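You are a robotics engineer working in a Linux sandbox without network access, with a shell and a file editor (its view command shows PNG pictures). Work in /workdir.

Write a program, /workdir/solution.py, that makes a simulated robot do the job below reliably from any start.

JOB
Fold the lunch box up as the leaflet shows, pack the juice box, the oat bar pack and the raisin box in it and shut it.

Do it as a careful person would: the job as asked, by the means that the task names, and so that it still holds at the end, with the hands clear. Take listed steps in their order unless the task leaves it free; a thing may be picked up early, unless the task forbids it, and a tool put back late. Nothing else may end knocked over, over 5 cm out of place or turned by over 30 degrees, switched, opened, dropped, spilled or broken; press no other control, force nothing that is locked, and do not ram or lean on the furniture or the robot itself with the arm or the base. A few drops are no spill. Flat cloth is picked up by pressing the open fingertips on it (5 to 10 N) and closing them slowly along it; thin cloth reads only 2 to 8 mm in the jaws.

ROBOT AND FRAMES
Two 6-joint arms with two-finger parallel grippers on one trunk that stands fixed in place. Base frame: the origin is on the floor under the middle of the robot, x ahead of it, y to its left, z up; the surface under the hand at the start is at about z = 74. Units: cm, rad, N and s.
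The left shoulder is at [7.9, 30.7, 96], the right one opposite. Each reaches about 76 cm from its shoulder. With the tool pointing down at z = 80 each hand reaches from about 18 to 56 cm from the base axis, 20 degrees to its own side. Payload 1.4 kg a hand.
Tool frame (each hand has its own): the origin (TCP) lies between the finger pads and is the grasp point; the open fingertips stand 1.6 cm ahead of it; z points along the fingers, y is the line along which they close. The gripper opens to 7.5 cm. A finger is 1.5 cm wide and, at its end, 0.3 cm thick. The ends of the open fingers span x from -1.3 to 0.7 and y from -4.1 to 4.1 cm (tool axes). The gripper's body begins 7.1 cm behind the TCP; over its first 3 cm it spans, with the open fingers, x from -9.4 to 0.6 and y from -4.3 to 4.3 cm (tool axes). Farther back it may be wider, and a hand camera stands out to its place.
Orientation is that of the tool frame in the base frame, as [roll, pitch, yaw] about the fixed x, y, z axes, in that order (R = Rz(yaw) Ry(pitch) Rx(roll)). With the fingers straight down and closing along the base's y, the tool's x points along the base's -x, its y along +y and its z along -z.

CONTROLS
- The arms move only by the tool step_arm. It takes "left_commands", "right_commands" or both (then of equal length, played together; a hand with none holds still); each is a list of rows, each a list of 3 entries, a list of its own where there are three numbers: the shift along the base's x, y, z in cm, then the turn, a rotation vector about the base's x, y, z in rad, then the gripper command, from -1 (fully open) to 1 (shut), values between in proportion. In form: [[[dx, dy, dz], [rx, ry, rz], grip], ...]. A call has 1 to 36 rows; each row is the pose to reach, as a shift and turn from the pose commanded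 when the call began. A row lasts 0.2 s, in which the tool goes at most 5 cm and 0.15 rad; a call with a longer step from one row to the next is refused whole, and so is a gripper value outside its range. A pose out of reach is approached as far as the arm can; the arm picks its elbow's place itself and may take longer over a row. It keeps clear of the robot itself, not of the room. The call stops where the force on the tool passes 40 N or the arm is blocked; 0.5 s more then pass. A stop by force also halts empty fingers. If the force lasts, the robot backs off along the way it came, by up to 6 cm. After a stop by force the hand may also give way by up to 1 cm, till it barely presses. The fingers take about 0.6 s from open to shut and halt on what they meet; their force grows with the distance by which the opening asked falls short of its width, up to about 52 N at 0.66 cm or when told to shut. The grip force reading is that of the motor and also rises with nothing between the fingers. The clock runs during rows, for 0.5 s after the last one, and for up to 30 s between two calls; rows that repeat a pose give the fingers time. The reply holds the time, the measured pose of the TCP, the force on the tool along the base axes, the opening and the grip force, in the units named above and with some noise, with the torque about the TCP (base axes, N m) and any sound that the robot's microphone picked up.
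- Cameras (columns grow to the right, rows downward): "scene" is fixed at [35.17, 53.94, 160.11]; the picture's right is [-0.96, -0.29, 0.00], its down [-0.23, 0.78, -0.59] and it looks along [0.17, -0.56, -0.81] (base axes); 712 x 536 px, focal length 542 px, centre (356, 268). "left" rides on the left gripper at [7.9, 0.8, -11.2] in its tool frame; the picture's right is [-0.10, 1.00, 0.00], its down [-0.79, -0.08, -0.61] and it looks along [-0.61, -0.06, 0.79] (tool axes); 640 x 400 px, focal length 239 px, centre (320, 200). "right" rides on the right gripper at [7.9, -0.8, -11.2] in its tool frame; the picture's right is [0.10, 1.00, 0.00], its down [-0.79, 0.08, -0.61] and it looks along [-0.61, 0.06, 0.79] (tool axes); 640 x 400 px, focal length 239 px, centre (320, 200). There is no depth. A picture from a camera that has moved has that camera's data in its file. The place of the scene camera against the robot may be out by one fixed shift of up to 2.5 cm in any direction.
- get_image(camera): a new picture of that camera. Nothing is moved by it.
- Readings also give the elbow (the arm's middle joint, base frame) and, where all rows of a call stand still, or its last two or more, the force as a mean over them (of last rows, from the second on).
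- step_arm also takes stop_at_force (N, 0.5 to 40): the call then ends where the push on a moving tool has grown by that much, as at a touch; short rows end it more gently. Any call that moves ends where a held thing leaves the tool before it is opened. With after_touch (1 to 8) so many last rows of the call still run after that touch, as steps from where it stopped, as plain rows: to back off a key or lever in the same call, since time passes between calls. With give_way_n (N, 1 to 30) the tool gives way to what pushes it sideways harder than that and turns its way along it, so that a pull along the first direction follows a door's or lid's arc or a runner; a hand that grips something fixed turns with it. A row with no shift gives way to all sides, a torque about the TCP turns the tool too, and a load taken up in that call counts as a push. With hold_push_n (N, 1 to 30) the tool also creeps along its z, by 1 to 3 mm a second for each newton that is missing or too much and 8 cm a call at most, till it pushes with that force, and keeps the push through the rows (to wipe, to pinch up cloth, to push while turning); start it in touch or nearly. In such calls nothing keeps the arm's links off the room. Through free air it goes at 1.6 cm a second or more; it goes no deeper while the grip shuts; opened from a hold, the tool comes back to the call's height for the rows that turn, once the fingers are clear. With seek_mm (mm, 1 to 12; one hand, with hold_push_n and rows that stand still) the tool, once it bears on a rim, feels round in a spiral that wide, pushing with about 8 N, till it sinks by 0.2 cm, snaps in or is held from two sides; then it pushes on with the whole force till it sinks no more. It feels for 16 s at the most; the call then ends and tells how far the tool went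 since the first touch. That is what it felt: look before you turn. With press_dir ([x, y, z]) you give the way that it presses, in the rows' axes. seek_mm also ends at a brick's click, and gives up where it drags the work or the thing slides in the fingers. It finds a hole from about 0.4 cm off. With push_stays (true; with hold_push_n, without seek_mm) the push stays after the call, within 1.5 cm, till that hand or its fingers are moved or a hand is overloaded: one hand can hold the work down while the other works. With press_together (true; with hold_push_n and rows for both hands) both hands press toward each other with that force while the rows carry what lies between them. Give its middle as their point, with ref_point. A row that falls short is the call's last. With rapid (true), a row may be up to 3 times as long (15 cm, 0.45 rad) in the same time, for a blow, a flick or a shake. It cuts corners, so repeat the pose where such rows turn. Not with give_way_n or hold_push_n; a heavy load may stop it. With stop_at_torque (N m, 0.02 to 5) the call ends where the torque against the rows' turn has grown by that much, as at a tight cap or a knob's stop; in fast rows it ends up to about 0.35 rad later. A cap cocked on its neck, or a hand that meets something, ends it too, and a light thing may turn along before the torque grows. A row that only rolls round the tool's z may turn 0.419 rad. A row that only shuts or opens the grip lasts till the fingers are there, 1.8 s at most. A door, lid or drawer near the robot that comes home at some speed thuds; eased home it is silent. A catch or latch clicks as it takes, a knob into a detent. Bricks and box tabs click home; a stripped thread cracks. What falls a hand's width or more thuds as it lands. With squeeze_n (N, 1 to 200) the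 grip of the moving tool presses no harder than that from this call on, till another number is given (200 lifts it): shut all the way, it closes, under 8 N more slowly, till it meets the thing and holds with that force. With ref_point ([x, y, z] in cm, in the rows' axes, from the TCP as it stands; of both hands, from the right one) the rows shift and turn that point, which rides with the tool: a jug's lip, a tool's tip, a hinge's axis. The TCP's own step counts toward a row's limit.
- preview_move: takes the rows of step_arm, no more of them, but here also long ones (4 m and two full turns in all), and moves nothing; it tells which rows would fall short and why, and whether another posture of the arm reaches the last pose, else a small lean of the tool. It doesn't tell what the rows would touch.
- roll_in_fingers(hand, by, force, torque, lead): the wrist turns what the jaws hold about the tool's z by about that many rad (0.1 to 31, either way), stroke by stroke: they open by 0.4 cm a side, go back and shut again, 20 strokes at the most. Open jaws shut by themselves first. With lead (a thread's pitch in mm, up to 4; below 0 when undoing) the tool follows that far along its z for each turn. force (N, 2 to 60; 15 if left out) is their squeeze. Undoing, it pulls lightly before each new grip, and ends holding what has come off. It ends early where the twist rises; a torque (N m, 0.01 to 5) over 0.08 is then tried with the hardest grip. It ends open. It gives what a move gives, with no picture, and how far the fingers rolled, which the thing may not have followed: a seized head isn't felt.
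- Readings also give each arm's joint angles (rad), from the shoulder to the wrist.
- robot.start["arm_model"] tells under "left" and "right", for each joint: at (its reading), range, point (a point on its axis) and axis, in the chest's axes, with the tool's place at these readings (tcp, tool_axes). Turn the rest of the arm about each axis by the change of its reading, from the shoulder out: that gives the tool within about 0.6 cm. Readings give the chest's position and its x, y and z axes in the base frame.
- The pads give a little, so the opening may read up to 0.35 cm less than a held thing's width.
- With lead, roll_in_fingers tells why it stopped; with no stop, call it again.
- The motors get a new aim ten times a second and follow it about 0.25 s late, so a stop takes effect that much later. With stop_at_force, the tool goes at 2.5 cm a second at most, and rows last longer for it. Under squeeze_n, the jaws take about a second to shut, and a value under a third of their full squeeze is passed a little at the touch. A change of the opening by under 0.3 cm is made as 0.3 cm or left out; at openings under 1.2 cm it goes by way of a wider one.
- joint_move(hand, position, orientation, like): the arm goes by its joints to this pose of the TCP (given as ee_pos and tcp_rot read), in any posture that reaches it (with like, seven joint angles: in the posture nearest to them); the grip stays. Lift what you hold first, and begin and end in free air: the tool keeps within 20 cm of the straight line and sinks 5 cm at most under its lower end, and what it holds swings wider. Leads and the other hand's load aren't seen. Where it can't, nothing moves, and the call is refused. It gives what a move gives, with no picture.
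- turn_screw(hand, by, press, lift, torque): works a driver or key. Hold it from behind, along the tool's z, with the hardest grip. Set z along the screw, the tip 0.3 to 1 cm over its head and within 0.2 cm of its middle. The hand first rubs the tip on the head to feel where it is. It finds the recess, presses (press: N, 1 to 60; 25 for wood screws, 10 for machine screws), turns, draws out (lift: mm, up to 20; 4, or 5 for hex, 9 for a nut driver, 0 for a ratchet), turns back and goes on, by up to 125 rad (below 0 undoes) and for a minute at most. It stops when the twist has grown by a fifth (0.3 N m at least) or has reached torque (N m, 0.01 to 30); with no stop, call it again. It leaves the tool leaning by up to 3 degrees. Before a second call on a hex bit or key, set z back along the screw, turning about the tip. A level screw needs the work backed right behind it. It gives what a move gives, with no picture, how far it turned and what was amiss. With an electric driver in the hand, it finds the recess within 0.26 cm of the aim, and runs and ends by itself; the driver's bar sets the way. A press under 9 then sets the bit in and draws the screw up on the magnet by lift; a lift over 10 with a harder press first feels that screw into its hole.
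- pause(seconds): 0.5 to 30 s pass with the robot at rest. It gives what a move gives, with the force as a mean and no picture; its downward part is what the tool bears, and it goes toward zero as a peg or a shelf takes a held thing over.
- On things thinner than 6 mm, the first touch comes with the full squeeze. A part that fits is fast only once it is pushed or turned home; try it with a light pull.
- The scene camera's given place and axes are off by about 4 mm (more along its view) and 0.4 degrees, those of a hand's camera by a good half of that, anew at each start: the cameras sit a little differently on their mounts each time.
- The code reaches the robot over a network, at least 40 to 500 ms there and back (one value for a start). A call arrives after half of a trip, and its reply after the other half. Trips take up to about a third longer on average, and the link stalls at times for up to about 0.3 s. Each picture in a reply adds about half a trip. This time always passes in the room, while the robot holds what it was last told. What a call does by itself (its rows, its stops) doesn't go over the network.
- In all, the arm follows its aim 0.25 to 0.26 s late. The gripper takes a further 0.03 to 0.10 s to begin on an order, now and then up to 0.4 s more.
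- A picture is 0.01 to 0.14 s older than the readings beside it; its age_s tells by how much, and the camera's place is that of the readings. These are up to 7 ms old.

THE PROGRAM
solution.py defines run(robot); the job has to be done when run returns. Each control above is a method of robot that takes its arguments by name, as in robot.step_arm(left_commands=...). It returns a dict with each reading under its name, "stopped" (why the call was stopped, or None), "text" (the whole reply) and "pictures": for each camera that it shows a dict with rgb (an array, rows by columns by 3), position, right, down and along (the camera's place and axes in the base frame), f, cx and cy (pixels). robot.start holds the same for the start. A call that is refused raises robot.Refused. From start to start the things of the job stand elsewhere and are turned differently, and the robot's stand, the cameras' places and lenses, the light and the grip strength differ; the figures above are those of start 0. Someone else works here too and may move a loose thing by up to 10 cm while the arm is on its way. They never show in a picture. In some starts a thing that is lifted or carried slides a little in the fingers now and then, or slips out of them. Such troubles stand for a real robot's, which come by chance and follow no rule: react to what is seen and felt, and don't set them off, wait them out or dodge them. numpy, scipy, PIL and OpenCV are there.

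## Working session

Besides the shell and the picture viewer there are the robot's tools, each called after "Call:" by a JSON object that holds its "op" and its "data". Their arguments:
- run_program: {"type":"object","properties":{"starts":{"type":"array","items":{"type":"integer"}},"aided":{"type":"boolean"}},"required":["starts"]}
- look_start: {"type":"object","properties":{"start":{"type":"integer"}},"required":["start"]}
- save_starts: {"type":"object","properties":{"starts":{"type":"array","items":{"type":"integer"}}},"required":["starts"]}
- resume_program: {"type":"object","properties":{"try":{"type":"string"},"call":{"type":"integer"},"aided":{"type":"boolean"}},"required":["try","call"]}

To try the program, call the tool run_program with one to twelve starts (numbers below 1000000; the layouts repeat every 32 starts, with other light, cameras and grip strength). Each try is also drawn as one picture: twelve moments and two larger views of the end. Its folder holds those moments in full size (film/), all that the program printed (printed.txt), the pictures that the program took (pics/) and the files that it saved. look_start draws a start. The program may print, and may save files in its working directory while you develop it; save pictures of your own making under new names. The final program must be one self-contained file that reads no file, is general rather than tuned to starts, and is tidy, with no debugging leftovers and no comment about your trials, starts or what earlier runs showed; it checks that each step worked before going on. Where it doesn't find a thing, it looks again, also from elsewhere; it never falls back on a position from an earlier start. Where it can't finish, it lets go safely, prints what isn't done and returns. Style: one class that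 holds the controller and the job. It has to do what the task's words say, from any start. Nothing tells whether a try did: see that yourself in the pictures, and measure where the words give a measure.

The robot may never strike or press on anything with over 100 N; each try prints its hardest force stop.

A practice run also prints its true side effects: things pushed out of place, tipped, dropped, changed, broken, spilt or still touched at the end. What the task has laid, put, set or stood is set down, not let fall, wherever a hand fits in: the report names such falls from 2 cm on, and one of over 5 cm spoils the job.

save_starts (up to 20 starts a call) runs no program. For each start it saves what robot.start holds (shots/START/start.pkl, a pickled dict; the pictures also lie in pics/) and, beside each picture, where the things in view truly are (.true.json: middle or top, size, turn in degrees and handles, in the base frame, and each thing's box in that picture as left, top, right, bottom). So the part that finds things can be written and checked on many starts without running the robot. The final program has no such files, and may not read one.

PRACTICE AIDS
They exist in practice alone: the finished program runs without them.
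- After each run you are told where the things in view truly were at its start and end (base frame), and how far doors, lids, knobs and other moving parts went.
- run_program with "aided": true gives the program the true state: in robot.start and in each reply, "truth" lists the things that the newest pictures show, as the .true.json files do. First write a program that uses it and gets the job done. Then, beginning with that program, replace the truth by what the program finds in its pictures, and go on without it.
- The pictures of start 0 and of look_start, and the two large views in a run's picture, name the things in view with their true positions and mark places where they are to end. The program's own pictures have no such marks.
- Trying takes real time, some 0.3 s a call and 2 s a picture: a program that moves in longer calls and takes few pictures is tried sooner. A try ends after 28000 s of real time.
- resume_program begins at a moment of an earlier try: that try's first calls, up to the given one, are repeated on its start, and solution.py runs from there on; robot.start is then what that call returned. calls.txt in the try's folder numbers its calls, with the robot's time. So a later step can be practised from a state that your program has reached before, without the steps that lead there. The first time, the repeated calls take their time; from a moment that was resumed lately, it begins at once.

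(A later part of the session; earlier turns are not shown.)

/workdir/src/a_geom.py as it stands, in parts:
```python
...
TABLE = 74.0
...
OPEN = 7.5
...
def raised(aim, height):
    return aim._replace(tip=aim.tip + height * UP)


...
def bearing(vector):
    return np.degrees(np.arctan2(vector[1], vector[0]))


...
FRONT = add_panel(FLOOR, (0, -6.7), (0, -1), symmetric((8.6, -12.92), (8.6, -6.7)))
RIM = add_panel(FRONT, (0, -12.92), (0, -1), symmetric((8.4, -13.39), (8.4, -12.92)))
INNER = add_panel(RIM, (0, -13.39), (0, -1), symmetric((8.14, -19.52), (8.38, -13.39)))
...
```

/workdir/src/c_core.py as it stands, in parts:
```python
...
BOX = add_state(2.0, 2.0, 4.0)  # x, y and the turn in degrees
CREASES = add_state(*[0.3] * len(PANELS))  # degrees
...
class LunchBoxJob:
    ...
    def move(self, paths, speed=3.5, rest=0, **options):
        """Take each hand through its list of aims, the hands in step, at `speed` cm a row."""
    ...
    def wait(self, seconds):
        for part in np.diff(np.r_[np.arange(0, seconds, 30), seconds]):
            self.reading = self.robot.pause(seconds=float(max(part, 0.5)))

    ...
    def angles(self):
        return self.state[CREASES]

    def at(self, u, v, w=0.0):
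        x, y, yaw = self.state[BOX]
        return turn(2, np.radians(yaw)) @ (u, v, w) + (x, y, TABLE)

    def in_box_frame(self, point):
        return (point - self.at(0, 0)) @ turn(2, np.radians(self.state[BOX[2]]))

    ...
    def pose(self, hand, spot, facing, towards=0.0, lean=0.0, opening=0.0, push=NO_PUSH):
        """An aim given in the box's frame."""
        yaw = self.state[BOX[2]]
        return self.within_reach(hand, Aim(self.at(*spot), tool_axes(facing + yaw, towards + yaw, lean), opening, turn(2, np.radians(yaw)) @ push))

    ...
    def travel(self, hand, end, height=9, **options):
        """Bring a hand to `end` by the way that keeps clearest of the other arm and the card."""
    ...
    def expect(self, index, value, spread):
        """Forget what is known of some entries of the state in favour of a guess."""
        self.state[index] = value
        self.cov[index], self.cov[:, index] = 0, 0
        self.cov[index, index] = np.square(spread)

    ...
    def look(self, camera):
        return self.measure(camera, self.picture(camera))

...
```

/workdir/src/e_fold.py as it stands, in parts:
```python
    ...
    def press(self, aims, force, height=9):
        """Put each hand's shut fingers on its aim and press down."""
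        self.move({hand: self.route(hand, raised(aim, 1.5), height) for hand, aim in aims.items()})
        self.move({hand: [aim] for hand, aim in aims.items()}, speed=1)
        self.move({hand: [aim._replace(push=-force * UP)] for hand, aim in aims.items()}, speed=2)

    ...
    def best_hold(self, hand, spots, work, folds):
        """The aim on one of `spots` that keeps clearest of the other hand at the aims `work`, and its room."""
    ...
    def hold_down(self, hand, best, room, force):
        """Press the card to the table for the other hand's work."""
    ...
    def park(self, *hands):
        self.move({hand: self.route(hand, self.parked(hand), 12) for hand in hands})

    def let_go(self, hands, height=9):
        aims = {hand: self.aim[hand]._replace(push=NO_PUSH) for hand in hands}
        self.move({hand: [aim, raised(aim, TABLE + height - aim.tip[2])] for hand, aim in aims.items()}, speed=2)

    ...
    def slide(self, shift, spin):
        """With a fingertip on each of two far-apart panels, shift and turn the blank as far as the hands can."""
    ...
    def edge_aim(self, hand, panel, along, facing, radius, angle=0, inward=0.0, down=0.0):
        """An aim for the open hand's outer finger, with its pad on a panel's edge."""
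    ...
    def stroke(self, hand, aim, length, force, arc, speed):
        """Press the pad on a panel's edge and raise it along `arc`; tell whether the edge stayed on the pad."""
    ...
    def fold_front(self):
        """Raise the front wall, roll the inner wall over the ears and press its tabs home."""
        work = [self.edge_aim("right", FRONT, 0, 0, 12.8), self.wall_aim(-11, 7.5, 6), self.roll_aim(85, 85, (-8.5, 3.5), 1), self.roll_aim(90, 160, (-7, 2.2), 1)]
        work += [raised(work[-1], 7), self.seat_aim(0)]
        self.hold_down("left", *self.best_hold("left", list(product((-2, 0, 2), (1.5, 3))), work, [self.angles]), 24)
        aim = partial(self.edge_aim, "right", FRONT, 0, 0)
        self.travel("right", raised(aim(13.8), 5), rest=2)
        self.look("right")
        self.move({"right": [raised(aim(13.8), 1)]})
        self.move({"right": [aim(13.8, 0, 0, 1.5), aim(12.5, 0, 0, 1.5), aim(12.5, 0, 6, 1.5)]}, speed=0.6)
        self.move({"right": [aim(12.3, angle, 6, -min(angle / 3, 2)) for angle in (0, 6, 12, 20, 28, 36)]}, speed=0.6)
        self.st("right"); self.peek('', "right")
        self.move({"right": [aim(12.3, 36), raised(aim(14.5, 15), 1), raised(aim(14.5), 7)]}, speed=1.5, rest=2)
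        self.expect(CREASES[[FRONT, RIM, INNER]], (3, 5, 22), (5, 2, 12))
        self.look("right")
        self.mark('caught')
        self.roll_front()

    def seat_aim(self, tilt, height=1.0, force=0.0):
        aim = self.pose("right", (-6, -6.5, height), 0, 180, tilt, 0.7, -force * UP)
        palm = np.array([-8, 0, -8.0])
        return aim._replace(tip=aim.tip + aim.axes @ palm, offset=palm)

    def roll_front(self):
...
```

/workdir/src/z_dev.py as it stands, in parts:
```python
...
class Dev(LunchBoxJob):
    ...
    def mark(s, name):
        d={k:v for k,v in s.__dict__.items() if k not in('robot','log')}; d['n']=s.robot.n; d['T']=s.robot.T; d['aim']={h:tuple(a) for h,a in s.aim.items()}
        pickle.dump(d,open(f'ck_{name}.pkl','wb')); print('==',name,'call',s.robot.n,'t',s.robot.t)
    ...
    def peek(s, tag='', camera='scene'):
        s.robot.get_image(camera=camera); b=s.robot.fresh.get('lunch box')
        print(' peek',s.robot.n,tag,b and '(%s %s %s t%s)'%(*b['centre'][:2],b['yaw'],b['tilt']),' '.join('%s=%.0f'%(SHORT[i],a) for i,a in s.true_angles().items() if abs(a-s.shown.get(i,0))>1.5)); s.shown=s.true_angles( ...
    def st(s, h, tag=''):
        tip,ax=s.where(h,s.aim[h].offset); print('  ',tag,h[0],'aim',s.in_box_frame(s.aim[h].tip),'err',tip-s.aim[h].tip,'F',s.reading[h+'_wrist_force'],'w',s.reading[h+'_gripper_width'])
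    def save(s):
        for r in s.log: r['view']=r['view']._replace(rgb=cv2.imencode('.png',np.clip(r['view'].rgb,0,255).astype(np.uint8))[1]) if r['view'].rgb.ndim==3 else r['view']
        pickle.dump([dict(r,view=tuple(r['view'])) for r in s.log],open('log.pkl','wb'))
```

Call:
{"op": "resume_program", "data": {"try": "053_start22", "call": 40, "aided": true}}

```text
start 22: the program ran to its end; ended at 420 s after 115 calls; force stops 0; side effects: none; picture: runs/058_start22/film.png
truly, at the start (base frame, cm): lunch box middle [38.9, 14.1, 74.1], turned 13.0 degrees; juice box middle [52.2, -18.5, 75.5], turned -35.0 degrees; lunch box inside top [38.9, 14.2, 74.2], turned 13.0 degrees; oat bar pack middle [36.4, -24.3, 74.9], turned -127.0 degrees; raisin box middle [22.9, -16.9, 75.0], turned 37.0 degrees; lunch box left side middle [27.5, 11.4, 74.1], turned to -0.0 degrees (shut 90.0, open 0.0); lunch box left front ear middle [29.6, 2.3, 74.1], turned to -0.0 degrees (shut 90.0, open 0.0); lunch box left back ear middle [25.4, 20.6, 74.1], turned to 0.0 degrees (shut 90.0, open 0.0); lunch box front wall middle [41.1, 4.5, 74.1], turned to -0.0 degrees (shut 90.0, open 0.0); lunch box back wall middle [36.7, 23.6, 74.1], turned to -0.0 degrees (shut 90.0, open 0.0); lunch box wall top middle [41.9, 1.2, 74.1], turned to -0.0 degrees (shut 90.0, open 0.0); lunch box inner wall middle [42.6, -2.0, 74.1], turned to -0.0 degrees (shut 90.0, open 0.0); lunch box right side middle [50.3, 16.7, 74.1], turned to -0.0 degrees (shut 90.0, open 0.0); lunch box left lid wing middle [24.2, 30.8, 74.1], turned to 0.0 degrees (shut 90.0, open 0.0); lunch box lid middle [34.6, 32.8, 74.1], turned to 0.0 degrees (shut 90.0, open 0.0); lunch box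 right front ear middle [52.4, 7.5, 74.1], turned to -0.0 degrees (shut 90.0, open 0.0)
truly, at the end (base frame, cm): lunch box middle [39.0, 17.1, 74.1], turned 2.0 degrees; juice box middle [52.2, -18.5, 75.5], turned -35.0 degrees; lunch box inside top [39.0, 17.2, 74.2], turned 2.0 degrees; oat bar pack middle [36.4, -24.3, 74.9], turned -127.0 degrees; raisin box middle [22.9, -16.9, 75.0], turned 37.0 degrees; lunch box left lid wing middle [27.5, 36.2, 74.1], turned to 0.1 degrees (shut 90.0, open 0.0); lunch box left back ear middle [33.0, 23.4, 77.2], turned to 87.4 degrees (shut 90.0, open 0.0); lunch box lid middle [38.1, 36.3, 74.1], turned to 0.2 degrees (shut 90.0, open 0.0); lunch box lid flap middle [37.7, 45.4, 74.1], turned to 0.1 degrees (shut 90.0, open 0.0); lunch box back wall middle [38.5, 26.9, 74.1], turned to -0.2 degrees (shut 90.0, open 0.0); lunch box left side middle [30.4, 16.7, 77.2], turned to 90.1 degrees (shut 90.0, open 0.0); lunch box right back ear middle [44.7, 24.0, 77.5], turned to 86.8 degrees (shut 90.0, open 0.0); lunch box right lid wing middle [48.7, 37.2, 74.1], turned to 0.0 degrees (shut 90.0, open 0.0); lunch box left front ear middle [33.6, 10.2, 77.2], turned to 86.7 degrees (shut 90.0, open 0.0); lunch box right side middle [47.9, 17.5, 77.2], turned to 84.3 degrees (shut 90.0, open 0.0); lunch box right front ear middle [45.2, 10.7, 77.5], turned to 86.6 degrees (shut 90.0, open 0.0)
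truly, parts that move: lunch box left side turns from 90 (shut) to 0 (open) degrees: -0 at the start, -0 to 149.1 on the way, 90.1 at the end; lunch box left front ear turns from 90 (shut) to 0 (open) degrees: -0 at the start, -27.5 to 154.4 on the way, 86.7 at the end; lunch box left back ear turns from 90 (shut) to 0 (open) degrees: 0 at the start, -27.4 to 155.5 on the way, 87.4 at the end; lunch box front wall turns from 90 (shut) to 0 (open) degrees: -0 at the start, -1.3 to 0.8 on the way, 0.1 at the end; lunch box back wall turns from 90 (shut) to 0 (open) degrees: -0 at the start, -1.2 to 0.4 on the way, -0.2 at the end; lunch box wall top turns from 90 (shut) to 0 (open) degrees: -0 at the start, -0.5 to 0.2 on the way, -0.5 at the end; lunch box inner wall turns from 90 (shut) to 0 (open) degrees: -0 at the start, -0 to 0.7 on the way, 0.5 at the end; lunch box right side turns from 90 (shut) to 0 (open) degrees: -0 at the start, -0 to 143.4 on the way, 84.3 at the end
 aim [-4.6  3.   2.1] err [-0.3 -0.   0.5] F [-2.6, 0.7, 5.5] w 0.0
 peek 90 held (39.3 16.9 2.0 t0) S-=149 Ef-=-28 Eb-=-27
 look 92 l 109/119 box [39.5 16.9  1.7] (39.3 16.9 2.0 t0) S-=89 Ef-=-13 Eb-=-13
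== sides call 95 t 258.5
   plans [(np.float64(4.4), 'left', 1)]
   pin (array([ -5. , -17. ,   0.2]), np.float64(4.45), -44, 46, 34)
    r aim [ -5.  -17.    0.2] err [-0.4 -0.5 -0.6] F [-1.1, -2.3, 17.1] w 0.0
 look 101 l 185/244 box [39.3 16.8  1.5] (39.1 16.9 2.0 t0) 
    l aim [  8.3 -11.    4.2] err [-0.1 -0.2  0.1] F [0.6, 0.4, 0.9] w 0.11
 peek 103 gripped (39.1 16.9 2.0 t0) S-=89 Ef-=-13 Eb-=-13 Ef+=8
    l aim [ 7.1 -2.4  4.3] err [-0.2  0.4  0.1] F [0.0, -0.1, -1.5] w 0.11
 peek 105 held (39.1 16.9 2.0 t1) Ef+=155
 look 107 l 121/160 box [39.2 17.   1.7] (39.1 16.9 2.0 t0) 
   plans [(np.float64(5.2), 'left', 1)]
   pin (array([ -5. , -17. ,   0.2]), np.float64(5.22), -44, 16, 12)
    r aim [ -5.  -17.    0.2] err [-0.2 -0.2 -0.3] F [-0.5, -0.6, 16.2] w 0.0
 look 116 l 169/217 box [39.2 17.   1.7] (39.2 17.0 2.0 t0) 
    l aim [ 8.4 11.   4.2] err [ 0.2 -0.2  0. ] F [2.4, 0.1, -0.1] w 0.11
 peek 118 gripped (39.3 17.0 2.0 t0) Ef+=87 Eb+=8 F=-1
    l aim [7.1 2.4 4.4] err [0.1 0.1 0.1] F [-1.8, 0.8, 0.6] w 0.11
 peek 120 held (39.3 17.0 2.0 t1) Eb-=-13 Eb+=155 F=1 B=-1
 look 122 l 182/191 box [39.2 17.1  1.6] (39.3 17.0 2.0 t0) 
   plans [(np.float64(4.3), 'left', -1)]
   pin (array([  5. , -17. ,   0.2]), np.float64(4.28), 8, 98, 34)
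    r aim [  5.  -17.    0.2] err [-0.1 -0.1 -0.3] F [-0.3, -0.3, 14.7] w 0.0
 look 131 l 107/139 box [39.2 17.1  1.7] (39.3 17.0 2.0 t0) 
    l aim [ -8.2 -10.2   4.2] err [-0.2  0.1 -0.1] F [-1.5, 1.3, 0.4] w 0.11
 peek 133 gripped (39.2 17.0 2.0 t0) Ef-=7 Eb+=87
    l aim [-7.1 -3.1  4.2] err [-0.1 -0.2 -0.1] F [0.9, -0.8, -1.3] w 0.11
 peek 135 held (39.2 17.0 2.0 t0) Ef-=154
 look 137 l 241/278 box [39.2 17.   1.9] (39.2 17.0 2.0 t0) 
   plans [(np.float64(5.2), 'left', -1)]
   pin (array([ -5. , -17. ,   0.2]), np.float64(5.22), -44, 16, 12)
    r aim [ -5.  -17.    0.2] err [-0.1 -0.3 -0.3] F [0.4, -0.7, 13.9] w 0.0
 look 146 l 130/149 box [39.2 17.   1.9] (39.2 17.0 2.0 t0) 
    l aim [-8.1 10.2  4.2] err [-0.5 -0.1 -0. ] F [-0.8, -0.6, 1.5] w 0.11
 peek 148 gripped (38.9 17.1 3.0 t0) S-=91 Ef-=87 Eb-=9
    l aim [-7.   3.1  4.2] err [-0.5  0.4  0.1] F [0.3, 0.9, 1.2] w 0.11
 peek 150 held (39.0 17.1 3.0 t0) S+=84 Eb-=156
 look 152 l 310/333 box [39.  17.2  2.7] (39.0 17.1 2.0 t0) 
== ears call 155 t 419.5
```

```bash
cd /workdir; head -32 runs/058*/printed.txt | cut -c1-150
```

```text
   pin (array([-4. ,  0. ,  0.2]), np.float64(4.45), 118, 28, 34)
    r aim [-4.   0.   0.2] err [-0.3 -0.2 -0.3] F [-0.2, 1.0, 16.7] w 0.0
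 look 47 l 122/148 box [38.4 16.5  2.2] (38.3 16.7 2.0 t0) 
   stroke 7.5 0.3
    l aim [13.4  0.   3.4] err [ 0.2 -0.2 -1. ] F [7.9, 0.1, 0.8] w 7.51
 peek 51  (38.3 16.7 2.0 t0) S+=5
   stroke 7.5 1.3
    l aim [11.5 -0.   5. ] err [-1.3 -0.  -1. ] F [3.3, -0.6, -1.5] w 3.83
 peek 56  (38.2 16.7 2.0 t0) S+=69
 look 59 l 125/161 box [38.4 16.6  2.3] (38.2 16.7 2.0 t0) S+=33
    l aim [4.6 3.  2.1] err [ 0.5 -0.   0.5] F [2.0, 1.0, 4.0] w 0.0
 peek 63 held (38.2 16.7 2.0 t0) S+=143 Ef+=-11 Eb+=-11
 look 65 l 116/132 box [38.6 16.8  2.4] (38.2 16.7 2.0 t0) S+=85
   pin (array([ 4. , -1.5,  0.2]), np.float64(2.28), 42, 81, 44)
    r aim [ 4.  -1.5  0.2] err [ 0.1 -0.2  0.1] F [-0.5, -1.2, 15.1] w 0.0
 look 74 l 84/102 box [38.5 16.7  2.5] (38.3 16.8 2.0 t0) 
   stroke 7.5 4.3
    l aim [-13.4  -0.    3.4] err [ 4.  -1.4  0.1] F [1.9, -1.8, -1.4] w 7.51
 peek 78  (39.1 16.8 2.0 t0) S+=85 Ef+=-1 Eb+=-1
   stroke 7.5 0.3
    l aim [-11.6  -0.    5. ] err [ 0.3  0.  -0.1] F [0.8, -2.4, -1.4] w 3.82
 peek 83  (39.3 16.9 2.0 t0) S-=55
 look 86 l 89/100 box [39.5 16.9  2.4] (39.3 16.9 2.0 t0) 
    l aim [-4.6  3.   2.1] err [-0.3 -0.   0.5] F [-2.6, 0.7, 5.5] w 0.0
 peek 90 held (39.3 16.9 2.0 t0) S-=149 Ef-=-28 Eb-=-27
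 look 92 l 109/119 box [39.5 16.9  1.7] (39.3 16.9 2.0 t0) S-=89 Ef-=-13 Eb-=-13
== sides call 95 t 258.5
   plans [(np.float64(4.4), 'left', 1)]
   pin (array([ -5. , -17. ,   0.2]), np.float64(4.45), -44, 46, 34)
    r aim [ -5.  -17.    0.2] err [-0.4 -0.5 -0.6] F [-1.1, -2.3, 17.1] w 0.0
 look 101 l 185/244 box [39.3 16.8  1.5] (39.1 16.9 2.0 t0) 
    l aim [  8.3 -11.    4.2] err [-0.1 -0.2  0.1] F [0.6, 0.4, 0.9] w 0.11
```

```bash
cd /workdir; ls runs/058*/pics | head -20; ./mont 58 2 0.9 2 3
```

```text
057_left.json
057_left.png
067_left.json
067_left.png
072_left.json
072_left.png
078_left.json
078_left.png
081_left.json
081_left.png
087_left.json
087_left.png
089_left.json
089_left.png
101_left.json
101_left.png
105_left.json
105_left.png
111_left.json
111_left.pngTraceback (most recent call last):
  File "/workdir/./mont", line 10, in <module>
    f=(glob.glob(f'{run}/pics/{int(n):03d}_*.png') if n.isdigit() else glob.glob(f'{run}/pics/{n}.png')+glob.glob(f'{run}/{n}*.png')+glob.glob(f'{run}/{n}*.jpg'))[0]
      ~~~~~~~~~~~~~~~~~~~~~~~~~~~~~~~~~~~~~~~~~~~~~~~~~~~~~~~~~~~~~~~~~~~~~~~~~~~~~~~~~~~~~~~~~~~~~~~~~~~~~~~~~~~~~~~~~~~~~~~~~~~~~~~~~~~~~~~~~~~~~~~~~~~~~~~~~~~~^^^
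IndexError: list index out of range
```

View /workdir/dev/v.png

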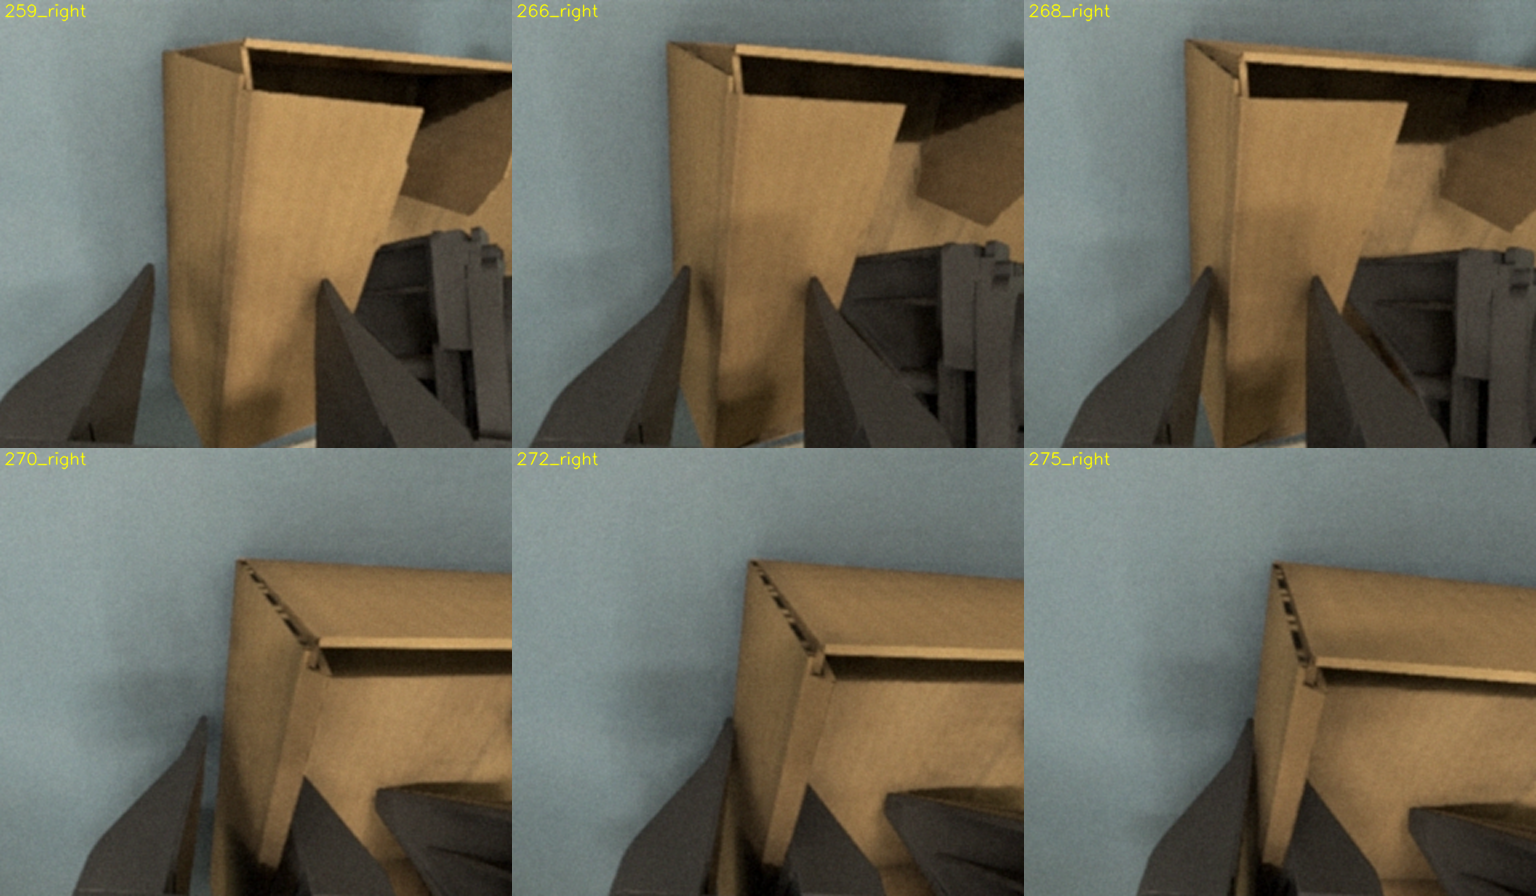

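```bash
cd /workdir; cat > dev/f4.py <<'E'
def front_angles(j,*a):
    x=j.angles.copy(); x[[FRONT,RIM,INNER]]=a; return x
def rim_aim(j,r,beta,force=0,lean=50):
    c,s=np.cos(np.radians(beta)),np.sin(np.radians(beta))
    return j.pose('right',(0,-12.92-r*c-.5*s,max(.15,.08+r*s-.5*c)),0,90,lean,0,force*np.array([0,s,c]))
def run(robot):
    j=Dev(robot,'/workdir/runs/058_start22/ck_ears.pkl'); j.use_truth=True; j.edge=19
    try:
        h='right'
        work=[j.edge_aim(h,FRONT,0,0,12.8,a) for a in (0,36)]
        j.hold_down("left", *j.best_hold("left", list(product((-2, 0, 2), (1.5, 3))), work, [j.angles]), 20)
        aim=partial(j.edge_aim,h,FRONT,0,0)
        j.travel(h,raised(aim(13.8),5),rest=2); j.look(h); j.mark('a')
        j.move({h: [raised(aim(13.8), 1)]})
        j.move({h: [aim(13.8, 0, 0, 1.5), aim(12.5, 0, 0, 1.5), aim(12.5, 0, 4.5, 1.5)]}, speed=0.6)
        for a in (0,6,12,18,24,30,36):
            j.move({h:[aim(12.5,a,4.5,-min(a/6,1.5))]},speed=.3); j.peek(a,h)
        j.move({h: [aim(12.3, 36), raised(aim(14.5, 15), 1), raised(aim(14.5), 7)]}, speed=1.5, rest=2)
        j.look(h); j.mark('caught')
        out,under=rim_aim(j,8,0),rim_aim(j,4.5,0)
        j.move({h:[raised(out,4),out,under]},speed=2); j.st(h); j.peek('under',h)
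        work=[rim_aim(j,4,b) for b in (0,50,90,115)]
        best,room=j.best_hold('left',list(product((-1,0,1),(-9,-9.5,-10))),work,[front_angles(j,0,b-15,15) for b in (50,90,110)])
        print('   pin', j.in_box_frame(best.tip), round(room, 2), round(bearing(-best.axes[:, 0])), round(bearing(best.axes[:, 2])), round(np.degrees(np.arccos(-best.axes[2, 2]))))
        j.let_go(['left'],8); j.press({'left':best},20,8); j.st('left'); j.peek('pinned',h); j.mark('pinned')
        for b in (10,20,30,45,60,75,90,105,115):
            j.move({h:[rim_aim(j,4,b,3)]},speed=.6); j.st(h); j.peek(b,h)
        j.wait(5)
        j.move({h:[rim_aim(j,4,b) for b in (100,70,40,20)]},speed=1); j.peek('rest',h); j.mark('rim')
    finally: j.save()
E
./mk f4
```

```text
(no output)
```

Call:
{"op": "resume_program", "data": {"try": "058_start22", "call": 155, "aided": true}}

```text
start 22: the program ran to its end; ended at 494 s after 52 calls; force stops 0; side effects: lunch box front is still touched; picture: runs/059_start22/film.png
truly, at the start (base frame, cm): lunch box middle [38.9, 14.1, 74.1], turned 13.0 degrees; juice box middle [52.2, -18.5, 75.5], turned -35.0 degrees; lunch box inside top [38.9, 14.2, 74.2], turned 13.0 degrees; oat bar pack middle [36.4, -24.3, 74.9], turned -127.0 degrees; raisin box middle [22.9, -16.9, 75.0], turned 37.0 degrees; lunch box left side middle [27.5, 11.4, 74.1], turned to -0.0 degrees (shut 90.0, open 0.0); lunch box left front ear middle [29.6, 2.3, 74.1], turned to -0.0 degrees (shut 90.0, open 0.0); lunch box left back ear middle [25.4, 20.6, 74.1], turned to 0.0 degrees (shut 90.0, open 0.0); lunch box front wall middle [41.1, 4.5, 74.1], turned to -0.0 degrees (shut 90.0, open 0.0); lunch box back wall middle [36.7,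 23.6, 74.1], turned to -0.0 degrees (shut 90.0, open 0.0); lunch box wall top middle [41.9, 1.2, 74.1], turned to -0.0 degrees (shut 90.0, open 0.0); lunch box inner wall middle [42.6, -2.0, 74.1], turned to -0.0 degrees (shut 90.0, open 0.0); lunch box right side middle [50.3, 16.7, 74.1], turned to -0.0 degrees (shut 90.0, open 0.0); lunch box left lid wing middle [24.2, 30.8, 74.1], turned to 0.0 degrees (shut 90.0, open 0.0); lunch box lid middle [34.6, 32.8, 74.1], turned to 0.0 degrees (shut 90.0, open 0.0); lunch box right front ear middle [52.4, 7.5, 74.1], turned to -0.0 degrees (shut 90.0, open 0.0)
truly, at the end (base frame, cm): lunch box middle [38.9, 17.3, 74.1], turned 3.0 degrees; juice box middle [52.2, -18.5, 75.5], turned -35.0 degrees; lunch box inside top [38.9, 17.5, 74.2], turned 3.0 degrees; oat bar pack middle [36.4, -24.3, 74.9], turned -127.0 degrees; raisin box middle [22.9, -16.9, 75.0], turned 37.0 degrees; lunch box front wall middle [39.5, 7.5, 74.1], turned to 0.1 degrees (shut 90.0, open 0.0); lunch box inner wall middle [39.8, 0.9, 74.1], turned to 0.1 degrees (shut 90.0, open 0.0); lunch box wall top middle [39.6, 4.2, 74.1], turned to 0.2 degrees (shut 90.0, open 0.0); lunch box left front ear middle [33.6, 10.4, 77.2], turned to 86.6 degrees (shut 90.0, open 0.0); lunch box right front ear middle [45.3, 11.0, 77.5], turned to 86.5 degrees (shut 90.0, open 0.0); lunch box left side middle [30.3, 16.9, 77.2], turned to 90.0 degrees (shut 90.0, open 0.0); lunch box right side middle [47.8, 17.8, 77.2], turned to 84.3 degrees (shut 90.0, open 0.0); lunch box left back ear middle [32.9, 23.6, 77.2], turned to 87.3 degrees (shut 90.0, open 0.0); lunch box right back ear middle [44.6, 24.3, 77.5], turned to 86.7 degrees (shut 90.0, open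 0.0); lunch box back wall middle [38.4, 27.2, 74.1], turned to -0.2 degrees (shut 90.0, open 0.0); lunch box lid middle [37.9, 36.6, 74.1], turned to -0.1 degrees (shut 90.0, open 0.0)
truly, parts that move: lunch box left side turns from 90 (shut) to 0 (open) degrees: -0 at the start, -0 to 149.1 on the way, 90 at the end; lunch box left front ear turns from 90 (shut) to 0 (open) degrees: -0 at the start, -27.5 to 154.4 on the way, 86.6 at the end; lunch box left back ear turns from 90 (shut) to 0 (open) degrees: 0 at the start, -27.4 to 155.5 on the way, 87.3 at the end; lunch box front wall turns from 90 (shut) to 0 (open) degrees: -0 at the start, -1.3 to 7.1 on the way, 0.1 at the end; lunch box back wall turns from 90 (shut) to 0 (open) degrees: -0 at the start, -1.2 to 0.4 on the way, -0.2 at the end; lunch box wall top turns from 90 (shut) to 0 (open) degrees: -0 at the start, -0.8 to 9.9 on the way, 0.2 at the end; lunch box inner wall turns from 90 (shut) to 0 (open) degrees: -0 at the start, -0.8 to 9.5 on the way, 0.1 at the end; lunch box right side turns from 90 (shut) to 0 (open) degrees: -0 at the start, -0 to 143.4 on the way, 84.3 at the end
   pin (array([-2. ,  1.5,  0.2]), np.float64(4.38), 10, 10, 12)
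    l aim [-2.   1.5  0.2] err [-0.2 -0.  -0.1] F [1.7, -0.4, 19.2] w 0.0
 look 161 r 102/155 box [39.  17.2  2.7] (39.0 17.1 2.0 t0) 
== a call 161 t 432.5
 peek 165 0 (39.0 17.1 3.0 t0) Eb-=87
 peek 167 6 (39.0 17.1 3.0 t0) F=3 R=2
 peek 169 12 (39.0 17.1 3.0 t0) F=4 R=7 I=7
 peek 171 18 (39.0 17.1 3.0 t0) F=7 R=10 I=10
 peek 173 24 (39.0 17.1 3.0 t0) F=1 R=-1 I=-1
 peek 175 30 (39.0 17.1 3.0 t0) 
 peek 177 36 (39.0 17.1 3.0 t0) 
 look 179 r 103/155 box [39.  17.1  2.8] (39.0 17.1 3.0 t0) 
== caught call 179 t 454.0
    r aim [ -0.  -17.4   0.2] err [ 0.2 -1.5 -0.1] F [-4.1, -7.7, 5.0] w 0.0
 peek 181 under (38.9 17.4 3.0 t0) 
   pin [ 0.  -9.   0.2] 1.89 56 -63 12
    l aim [ 0.  -9.   0.2] err [-0.3  0.3 -0.3] F [-1.3, 0.3, 21.0] w 0.0
 peek 186 pinned (38.9 17.3 3.0 t0) 
== pinned call 186 t 471.1
    r aim [ -0.  -16.9   0.3] err [0.1 0.7 1. ] F [0.4, 0.1, -1.1] w 0.0
 peek 188 10 (38.9 17.3 3.0 t0) 
    r aim [ -0.  -16.8   1. ] err [0.3 1.  1.5] F [0.4, -0.2, -0.2] w 0.0
 peek 190 20 (38.9 17.3 3.0 t0) 
    r aim [  0.  -16.6   1.6] err [0.2 1.1 1.4] F [-1.1, -1.5, 0.0] w 0.0
 peek 192 30 (38.9 17.3 3.0 t0) 
    r aim [ -0.  -16.1   2.6] err [-0.   1.   1.4] F [0.7, 0.2, -1.6] w 0.0
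 peek 194 45 (38.9 17.3 3.0 t0) 
    r aim [ -0.  -15.4   3.3] err [-0.1  1.1  1.1] F [0.3, 0.1, -1.0] w 0.0
 peek 196 60 (38.9 17.3 3.0 t0) 
    r aim [ -0.  -14.4   3.8] err [-0.2  1.1  0.9] F [-0.6, -0.4, -0.2] w 0.0
 peek 198 75 (38.9 17.3 3.0 t0) 
    r aim [  0.  -13.4   4.1] err [-0.   1.   0.8] F [1.7, 1.2, 0.4] w 0.0
 peek 200 90 (38.9 17.3 3.0 t0) 
    r aim [  0.  -12.4   4.1] err [-0.2  0.9  0.3] F [-0.6, -0.6, 1.2] w 0.0
 peek 202 105 (38.9 17.3 3.0 t0) 
    r aim [ -0.  -11.7   3.9] err [-0.2  0.7  0. ] F [-3.0, -0.9, 0.7] w 0.0
 peek 204 115 (38.9 17.3 3.0 t0) 
 peek 207 rest (38.9 17.3 3.0 t0) 
== rim call 207 t 493.2
```

```bash
cd /workdir; python3 - <<'E'
s=open('dev/f4.py').read()
a=s.index("        work=[j.edge_aim"); b=s.index("        j.move({h: [raised(aim(13.8), 1)]})")
s=s[:a]+"        aim=partial(j.edge_aim,h,FRONT,0,0)\n"+s[b:]
s=s.replace("058_start22/ck_ears","059_start22/ck_a").replace("4.5, 1.5)]","6.5, 1.5)]").replace("(0,6,12,18,24,30,36)","(0,10,15,18,21,24)").replace("aim(12.5,a,4.5,","aim(12.5,a,6.5,").replace("aim(12.3, 36)","aim(12.3, 24)")
s=s.replace("j.look(h); j.mark('caught')","j.look(h); j.mark('caught'); assert j.angles[[FRONT,RIM,INNER]].sum()>5")
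open('dev/f4.py','w').write(s)
E
./mk f4; cat dev/f4.py | sed -n 6,20p
```

```text
def run(robot):
    j=Dev(robot,'/workdir/runs/059_start22/ck_a.pkl'); j.use_truth=True; j.edge=19
    try:
        h='right'
        aim=partial(j.edge_aim,h,FRONT,0,0)
        j.move({h: [raised(aim(13.8), 1)]})
        j.move({h: [aim(13.8, 0, 0, 1.5), aim(12.5, 0, 0, 1.5), aim(12.5, 0, 6.5, 1.5)]}, speed=0.6)
        for a in (0,10,15,18,21,24):
            j.move({h:[aim(12.5,a,6.5,-min(a/6,1.5))]},speed=.3); j.peek(a,h)
        j.move({h: [aim(12.3, 24), raised(aim(14.5, 15), 1), raised(aim(14.5), 7)]}, speed=1.5, rest=2)
        j.look(h); j.mark('caught'); assert j.angles[[FRONT,RIM,INNER]].sum()>5
        out,under=rim_aim(j,8,0),rim_aim(j,4.5,0)
        j.move({h:[raised(out,4),out,under]},speed=2); j.st(h); j.peek('under',h)
        work=[rim_aim(j,4,b) for b in (0,50,90,115)]
        best,room=j.best_hold('left',list(product((-1,0,1),(-9,-9.5,-10))),work,[front_angles(j,0,b-15,15) for b in (50,90,110)])
```

Call:
{"op": "resume_program", "data": {"try": "059_start22", "call": 161, "aided": true}}

```text
start 22: the program crashed; ended at 450 s after 16 calls; force stops 0; side effects: lunch box is still touched; picture: runs/060_start22/film.png
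truly, at the start (base frame, cm): lunch box middle [38.9, 14.1, 74.1], turned 13.0 degrees; juice box middle [52.2, -18.5, 75.5], turned -35.0 degrees; lunch box inside top [38.9, 14.2, 74.2], turned 13.0 degrees; oat bar pack middle [36.4, -24.3, 74.9], turned -127.0 degrees; raisin box middle [22.9, -16.9, 75.0], turned 37.0 degrees; lunch box left side middle [27.5, 11.4, 74.1], turned to -0.0 degrees (shut 90.0, open 0.0); lunch box left front ear middle [29.6, 2.3, 74.1], turned to -0.0 degrees (shut 90.0, open 0.0); lunch box left back ear middle [25.4, 20.6, 74.1], turned to 0.0 degrees (shut 90.0, open 0.0); lunch box front wall middle [41.1, 4.5, 74.1], turned to -0.0 degrees (shut 90.0, open 0.0); lunch box back wall middle [36.7, 23.6, 74.1], turned to -0.0 degrees (shut 90.0, open 0.0); lunch box wall top middle [41.9, 1.2, 74.1], turned to -0.0 degrees (shut 90.0, open 0.0); lunch box inner wall middle [42.6, -2.0, 74.1], turned to -0.0 degrees (shut 90.0, open 0.0); lunch box right side middle [50.3, 16.7, 74.1], turned to -0.0 degrees (shut 90.0, open 0.0); lunch box left lid wing middle [24.2, 30.8, 74.1], turned to 0.0 degrees (shut 90.0, open 0.0); lunch box lid middle [34.6, 32.8, 74.1], turned to 0.0 degrees (shut 90.0, open 0.0); lunch box right front ear middle [52.4, 7.5, 74.1], turned to -0.0 degrees (shut 90.0, open 0.0)
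truly, at the end (base frame, cm): lunch box middle [38.9, 17.2, 74.1], turned 3.0 degrees; juice box middle [52.2, -18.5, 75.5], turned -35.0 degrees; lunch box inside top [38.9, 17.3, 74.2], turned 3.0 degrees; oat bar pack middle [36.4, -24.3, 74.9], turned -127.0 degrees; raisin box middle [22.9, -16.9, 75.0], turned 37.0 degrees; lunch box left back ear middle [33.0, 23.5, 77.2], turned to 87.4 degrees (shut 90.0, open 0.0); lunch box left side middle [30.4, 16.8, 77.2], turned to 90.1 degrees (shut 90.0, open 0.0); lunch box inner wall middle [39.7, 0.7, 74.2], turned to -1.0 degrees (shut 90.0, open 0.0); lunch box back wall middle [38.5, 27.0, 74.1], turned to 0.1 degrees (shut 90.0, open 0.0); lunch box left front ear middle [33.6, 10.3, 77.2], turned to 86.7 degrees (shut 90.0, open 0.0); lunch box wall top middle [39.6, 4.0, 74.2], turned to -0.1 degrees (shut 90.0, open 0.0); lunch box right back ear middle [44.6, 24.1, 77.4], turned to 86.7 degrees (shut 90.0, open 0.0); lunch box right side middle [47.8, 17.6, 77.2], turned to 84.3 degrees (shut 90.0, open 0.0); lunch box front wall middle [39.4, 7.3, 74.1], turned to 0.6 degrees (shut 90.0, open 0.0); lunch box right front ear middle [45.2, 10.8, 77.5], turned to 86.6 degrees (shut 90.0, open 0.0); lunch box lid middle [38.1, 36.4, 74.1], turned to -0.1 degrees (shut 90.0, open 0.0)
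truly, parts that move: lunch box left side turns from 90 (shut) to 0 (open) degrees: -0 at the start, -0 to 90.1 on the way, 90.1 at the end; lunch box left front ear turns from 90 (shut) to 0 (open) degrees: -0 at the start, -0 to 86.7 on the way, 86.7 at the end; lunch box left back ear turns from 90 (shut) to 0 (open) degrees: 0 at the start, 0 to 87.4 on the way, 87.4 at the end; lunch box front wall turns from 90 (shut) to 0 (open) degrees: -0 at the start, -0 to 2 on the way, 0.6 at the end; lunch box back wall turns from 90 (shut) to 0 (open) degrees: -0 at the start, -0.2 to 0.1 on the way, 0.1 at the end; lunch box wall top turns from 90 (shut) to 0 (open) degrees: -0 at the start, -0.5 to 15.1 on the way, -0.1 at the end; lunch box inner wall turns from 90 (shut) to 0 (open) degrees: -0 at the start, -1 to 14.9 on the way, -1 at the end; lunch box right side turns from 90 (shut) to 0 (open) degrees: -0 at the start, -0 to 84.3 on the way, 84.3 at the end
 peek 165 0 (39.0 17.1 3.0 t0) Eb-=87
 peek 167 10 (39.0 17.1 3.0 t0) F=2 R=8 I=8
 peek 169 15 (39.0 17.2 3.0 t0) R=15 I=15
 peek 171 18 (39.0 17.2 3.0 t0) R=-0 I=-1
 peek 173 21 (39.0 17.2 3.0 t0) 
 peek 175 24 (38.9 17.2 3.0 t0) 
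 look 177 r 110/154 box [39.  17.1  2.8] (38.9 17.2 3.0 t0) 
== caught call 177 t 450.0
Traceback (most recent call last):
  File "solution.py", line 1098, in run
    j.look(h); j.mark('caught'); assert j.angles[[FRONT,RIM,INNER]].sum()>5
                                        ^^^^^^^^^^^^^^^^^^^^^^^^^^^^^^^^^^^
AssertionError
```

```bash
cd /workdir; sed -i "s/6.5, 1.5)\]/8, 1.5)]/; s/aim(12.5,a,6.5,/aim(12.5,a,8,/; s/(0,10,15,18,21,24)/(0,12,15,18,21)/; s/aim(12.3, 24)/aim(12.3, 21)/" dev/f4.py; ./mk f4
```

```text
(no output)
```

Call:
{"op": "resume_program", "data": {"try": "059_start22", "call": 161, "aided": true}}

```text
start 22: the program crashed; ended at 449 s after 14 calls; force stops 0; side effects: lunch box is still touched; picture: runs/061_start22/film.png
truly, at the start (base frame, cm): lunch box middle [38.9, 14.1, 74.1], turned 13.0 degrees; juice box middle [52.2, -18.5, 75.5], turned -35.0 degrees; lunch box inside top [38.9, 14.2, 74.2], turned 13.0 degrees; oat bar pack middle [36.4, -24.3, 74.9], turned -127.0 degrees; raisin box middle [22.9, -16.9, 75.0], turned 37.0 degrees; lunch box left side middle [27.5, 11.4, 74.1], turned to -0.0 degrees (shut 90.0, open 0.0); lunch box left front ear middle [29.6, 2.3, 74.1], turned to -0.0 degrees (shut 90.0, open 0.0); lunch box left back ear middle [25.4, 20.6, 74.1], turned to 0.0 degrees (shut 90.0, open 0.0); lunch box front wall middle [41.1, 4.5, 74.1], turned to -0.0 degrees (shut 90.0, open 0.0); lunch box back wall middle [36.7, 23.6, 74.1], turned to -0.0 degrees (shut 90.0, open 0.0); lunch box wall top middle [41.9, 1.2, 74.1], turned to -0.0 degrees (shut 90.0, open 0.0); lunch box inner wall middle [42.6, -2.0, 74.1], turned to -0.0 degrees (shut 90.0, open 0.0); lunch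 box right side middle [50.3, 16.7, 74.1], turned to -0.0 degrees (shut 90.0, open 0.0); lunch box left lid wing middle [24.2, 30.8, 74.1], turned to 0.0 degrees (shut 90.0, open 0.0); lunch box lid middle [34.6, 32.8, 74.1], turned to 0.0 degrees (shut 90.0, open 0.0); lunch box right front ear middle [52.4, 7.5, 74.1], turned to -0.0 degrees (shut 90.0, open 0.0)
truly, at the end (base frame, cm): lunch box middle [38.9, 17.2, 74.1], turned 3.0 degrees; juice box middle [52.2, -18.5, 75.5], turned -35.0 degrees; lunch box inside top [38.9, 17.3, 74.2], turned 3.0 degrees; oat bar pack middle [36.4, -24.3, 74.9], turned -127.0 degrees; raisin box middle [22.9, -16.9, 75.0], turned 37.0 degrees; lunch box left back ear middle [33.0, 23.5, 77.2], turned to 87.4 degrees (shut 90.0, open 0.0); lunch box left side middle [30.4, 16.8, 77.2], turned to 90.1 degrees (shut 90.0, open 0.0); lunch box inner wall middle [39.7, 0.8, 74.2], turned to 3.4 degrees (shut 90.0, open 0.0); lunch box back wall middle [38.5, 27.0, 74.1], turned to 0.1 degrees (shut 90.0, open 0.0); lunch box left front ear middle [33.6, 10.3, 77.2], turned to 86.7 degrees (shut 90.0, open 0.0); lunch box wall top middle [39.6, 4.1, 74.1], turned to -1.3 degrees (shut 90.0, open 0.0); lunch box right back ear middle [44.6, 24.1, 77.4], turned to 86.7 degrees (shut 90.0, open 0.0); lunch box right side middle [47.8, 17.6, 77.2], turned to 84.3 degrees (shut 90.0, open 0.0); lunch box front wall middle [39.4, 7.4, 74.1], turned to 0.1 degrees (shut 90.0, open 0.0); lunch box right front ear middle [45.2, 10.9, 77.5], turned to 86.6 degrees (shut 90.0, open 0.0); lunch box lid middle [38.0, 36.5, 74.1], turned to -0.1 degrees (shut 90.0, open 0.0)
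truly, parts that move: lunch box left side turns from 90 (shut) to 0 (open) degrees: -0 at the start, -0 to 90.1 on the way, 90.1 at the end; lunch box left front ear turns from 90 (shut) to 0 (open) degrees: -0 at the start, -0 to 86.7 on the way, 86.7 at the end; lunch box left back ear turns from 90 (shut) to 0 (open) degrees: 0 at the start, 0 to 87.4 on the way, 87.4 at the end; lunch box front wall turns from 90 (shut) to 0 (open) degrees: -0 at the start, -0 to 0.2 on the way, 0.1 at the end; lunch box back wall turns from 90 (shut) to 0 (open) degrees: -0 at the start, -0 to 0.1 on the way, 0.1 at the end; lunch box wall top turns from 90 (shut) to 0 (open) degrees: -0 at the start, -1.3 to 14.9 on the way, -1.3 at the end; lunch box inner wall turns from 90 (shut) to 0 (open) degrees: -0 at the start, -0 to 15.1 on the way, 3.4 at the end; lunch box right side turns from 90 (shut) to 0 (open) degrees: -0 at the start, -0 to 84.3 on the way, 84.3 at the end
 peek 165 0 (39.0 17.1 3.0 t0) Eb-=87
 peek 167 12 (39.0 17.2 3.0 t0) R=12 I=12
 peek 169 15 (38.9 17.2 3.0 t0) R=15 I=15
 peek 171 18 (38.9 17.2 3.0 t0) R=-1 I=3
 peek 173 21 (38.9 17.2 3.0 t0) 
 look 175 r 121/168 box [39.1 17.1  3.1] (38.9 17.2 3.0 t0) I=3
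== caught call 175 t 448.5
Traceback (most recent call last):
  File "solution.py", line 1098, in run
    j.look(h); j.mark('caught'); assert j.angles[[FRONT,RIM,INNER]].sum()>5
                                        ^^^^^^^^^^^^^^^^^^^^^^^^^^^^^^^^^^^
AssertionError
```

```bash
cd /workdir; python3 - <<'E'
p='src/e_fold.py'; s=open(p).read()
a=s.index('        self.move({"right": [raised(aim(13.8), 1)]})'); b=s.index('        self.expect(CREASES[[FRONT, RIM, INNER]], (3, 5, 22)')
s=s[:a]+'''        self.stroke("right", aim, 12.8, 9.5, [(angle, 9.5, -min(angle / 6, 1.5)) for angle in (6, 12, 18, 22)], 0.3)
        self.stroke("right", aim, 12.6, 7, [(angle, 7 - max(0, angle - 20) / 6, -min(angle / 6, 1.5)) for angle in (6, 12, 20, 28, 36)], 0.5)
        self.move({"right": [raised(aim(14.5), 7)]}, speed=1.5, rest=2)
'''+s[b:]
s=s.replace("        self.mark('caught')\n        self.roll_front()\n","        self.mark('caught')\n")
s=s.replace("work, [self.angles]), 24)\n        aim = partial(self.edge_aim, \"right\", FRONT","work, [self.angles]), 24)\n        aim = partial(self.edge_aim, \"right\", FRONT")
s=s.replace("work += [raised(work[-1], 7), self.seat_aim(0)]","work += [raised(work[-1], 7), self.seat_aim(0), self.seat_aim(20)]")
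open(p,'w').write(s)
E
cat > dev/f4.py <<'E'
def run(robot):
    j=Dev(robot,'/workdir/runs/058_start22/ck_ears.pkl'); j.use_truth=True; j.edge=19
    try:
        for k in range(2):
            j.slide(np.array([38.5,3,TABLE])-j.at(0,0),-j.state[BOX[2]]); j.park('right'); j.move({'left':[j.pose('left',(0,0,18),0,0,10,OPEN)]},rest=3); j.look('left'); j.park('left')
            if j.state[BOX[1]]<5.5: break
        j.mark('slid')
        j.fold_front()
        j.roll_front()
    finally: j.save()
E
./mk f4; sed -n '/def fold_front/,/def seat_aim/p' src/e_fold.py
```

```text
    def fold_front(self):
        """Raise the front wall, roll the inner wall over the ears and press its tabs home."""
        work = [self.edge_aim("right", FRONT, 0, 0, 12.8), self.wall_aim(-11, 7.5, 6), self.roll_aim(85, 85, (-8.5, 3.5), 1), self.roll_aim(90, 160, (-7, 2.2), 1)]
        work += [raised(work[-1], 7), self.seat_aim(0), self.seat_aim(20)]
        self.hold_down("left", *self.best_hold("left", list(product((-2, 0, 2), (1.5, 3))), work, [self.angles]), 24)
        aim = partial(self.edge_aim, "right", FRONT, 0, 0)
        self.travel("right", raised(aim(13.8), 5), rest=2)
        self.look("right")
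        self.stroke("right", aim, 12.8, 9.5, [(angle, 9.5, -min(angle / 6, 1.5)) for angle in (6, 12, 18, 22)], 0.3)
        self.stroke("right", aim, 12.6, 7, [(angle, 7 - max(0, angle - 20) / 6, -min(angle / 6, 1.5)) for angle in (6, 12, 20, 28, 36)], 0.5)
        self.move({"right": [raised(aim(14.5), 7)]}, speed=1.5, rest=2)
        self.expect(CREASES[[FRONT, RIM, INNER]], (3, 5, 22), (5, 2, 12))
        self.look("right")
        self.mark('caught')

    def seat_aim(self, tilt, height=1.0, force=0.0):
```

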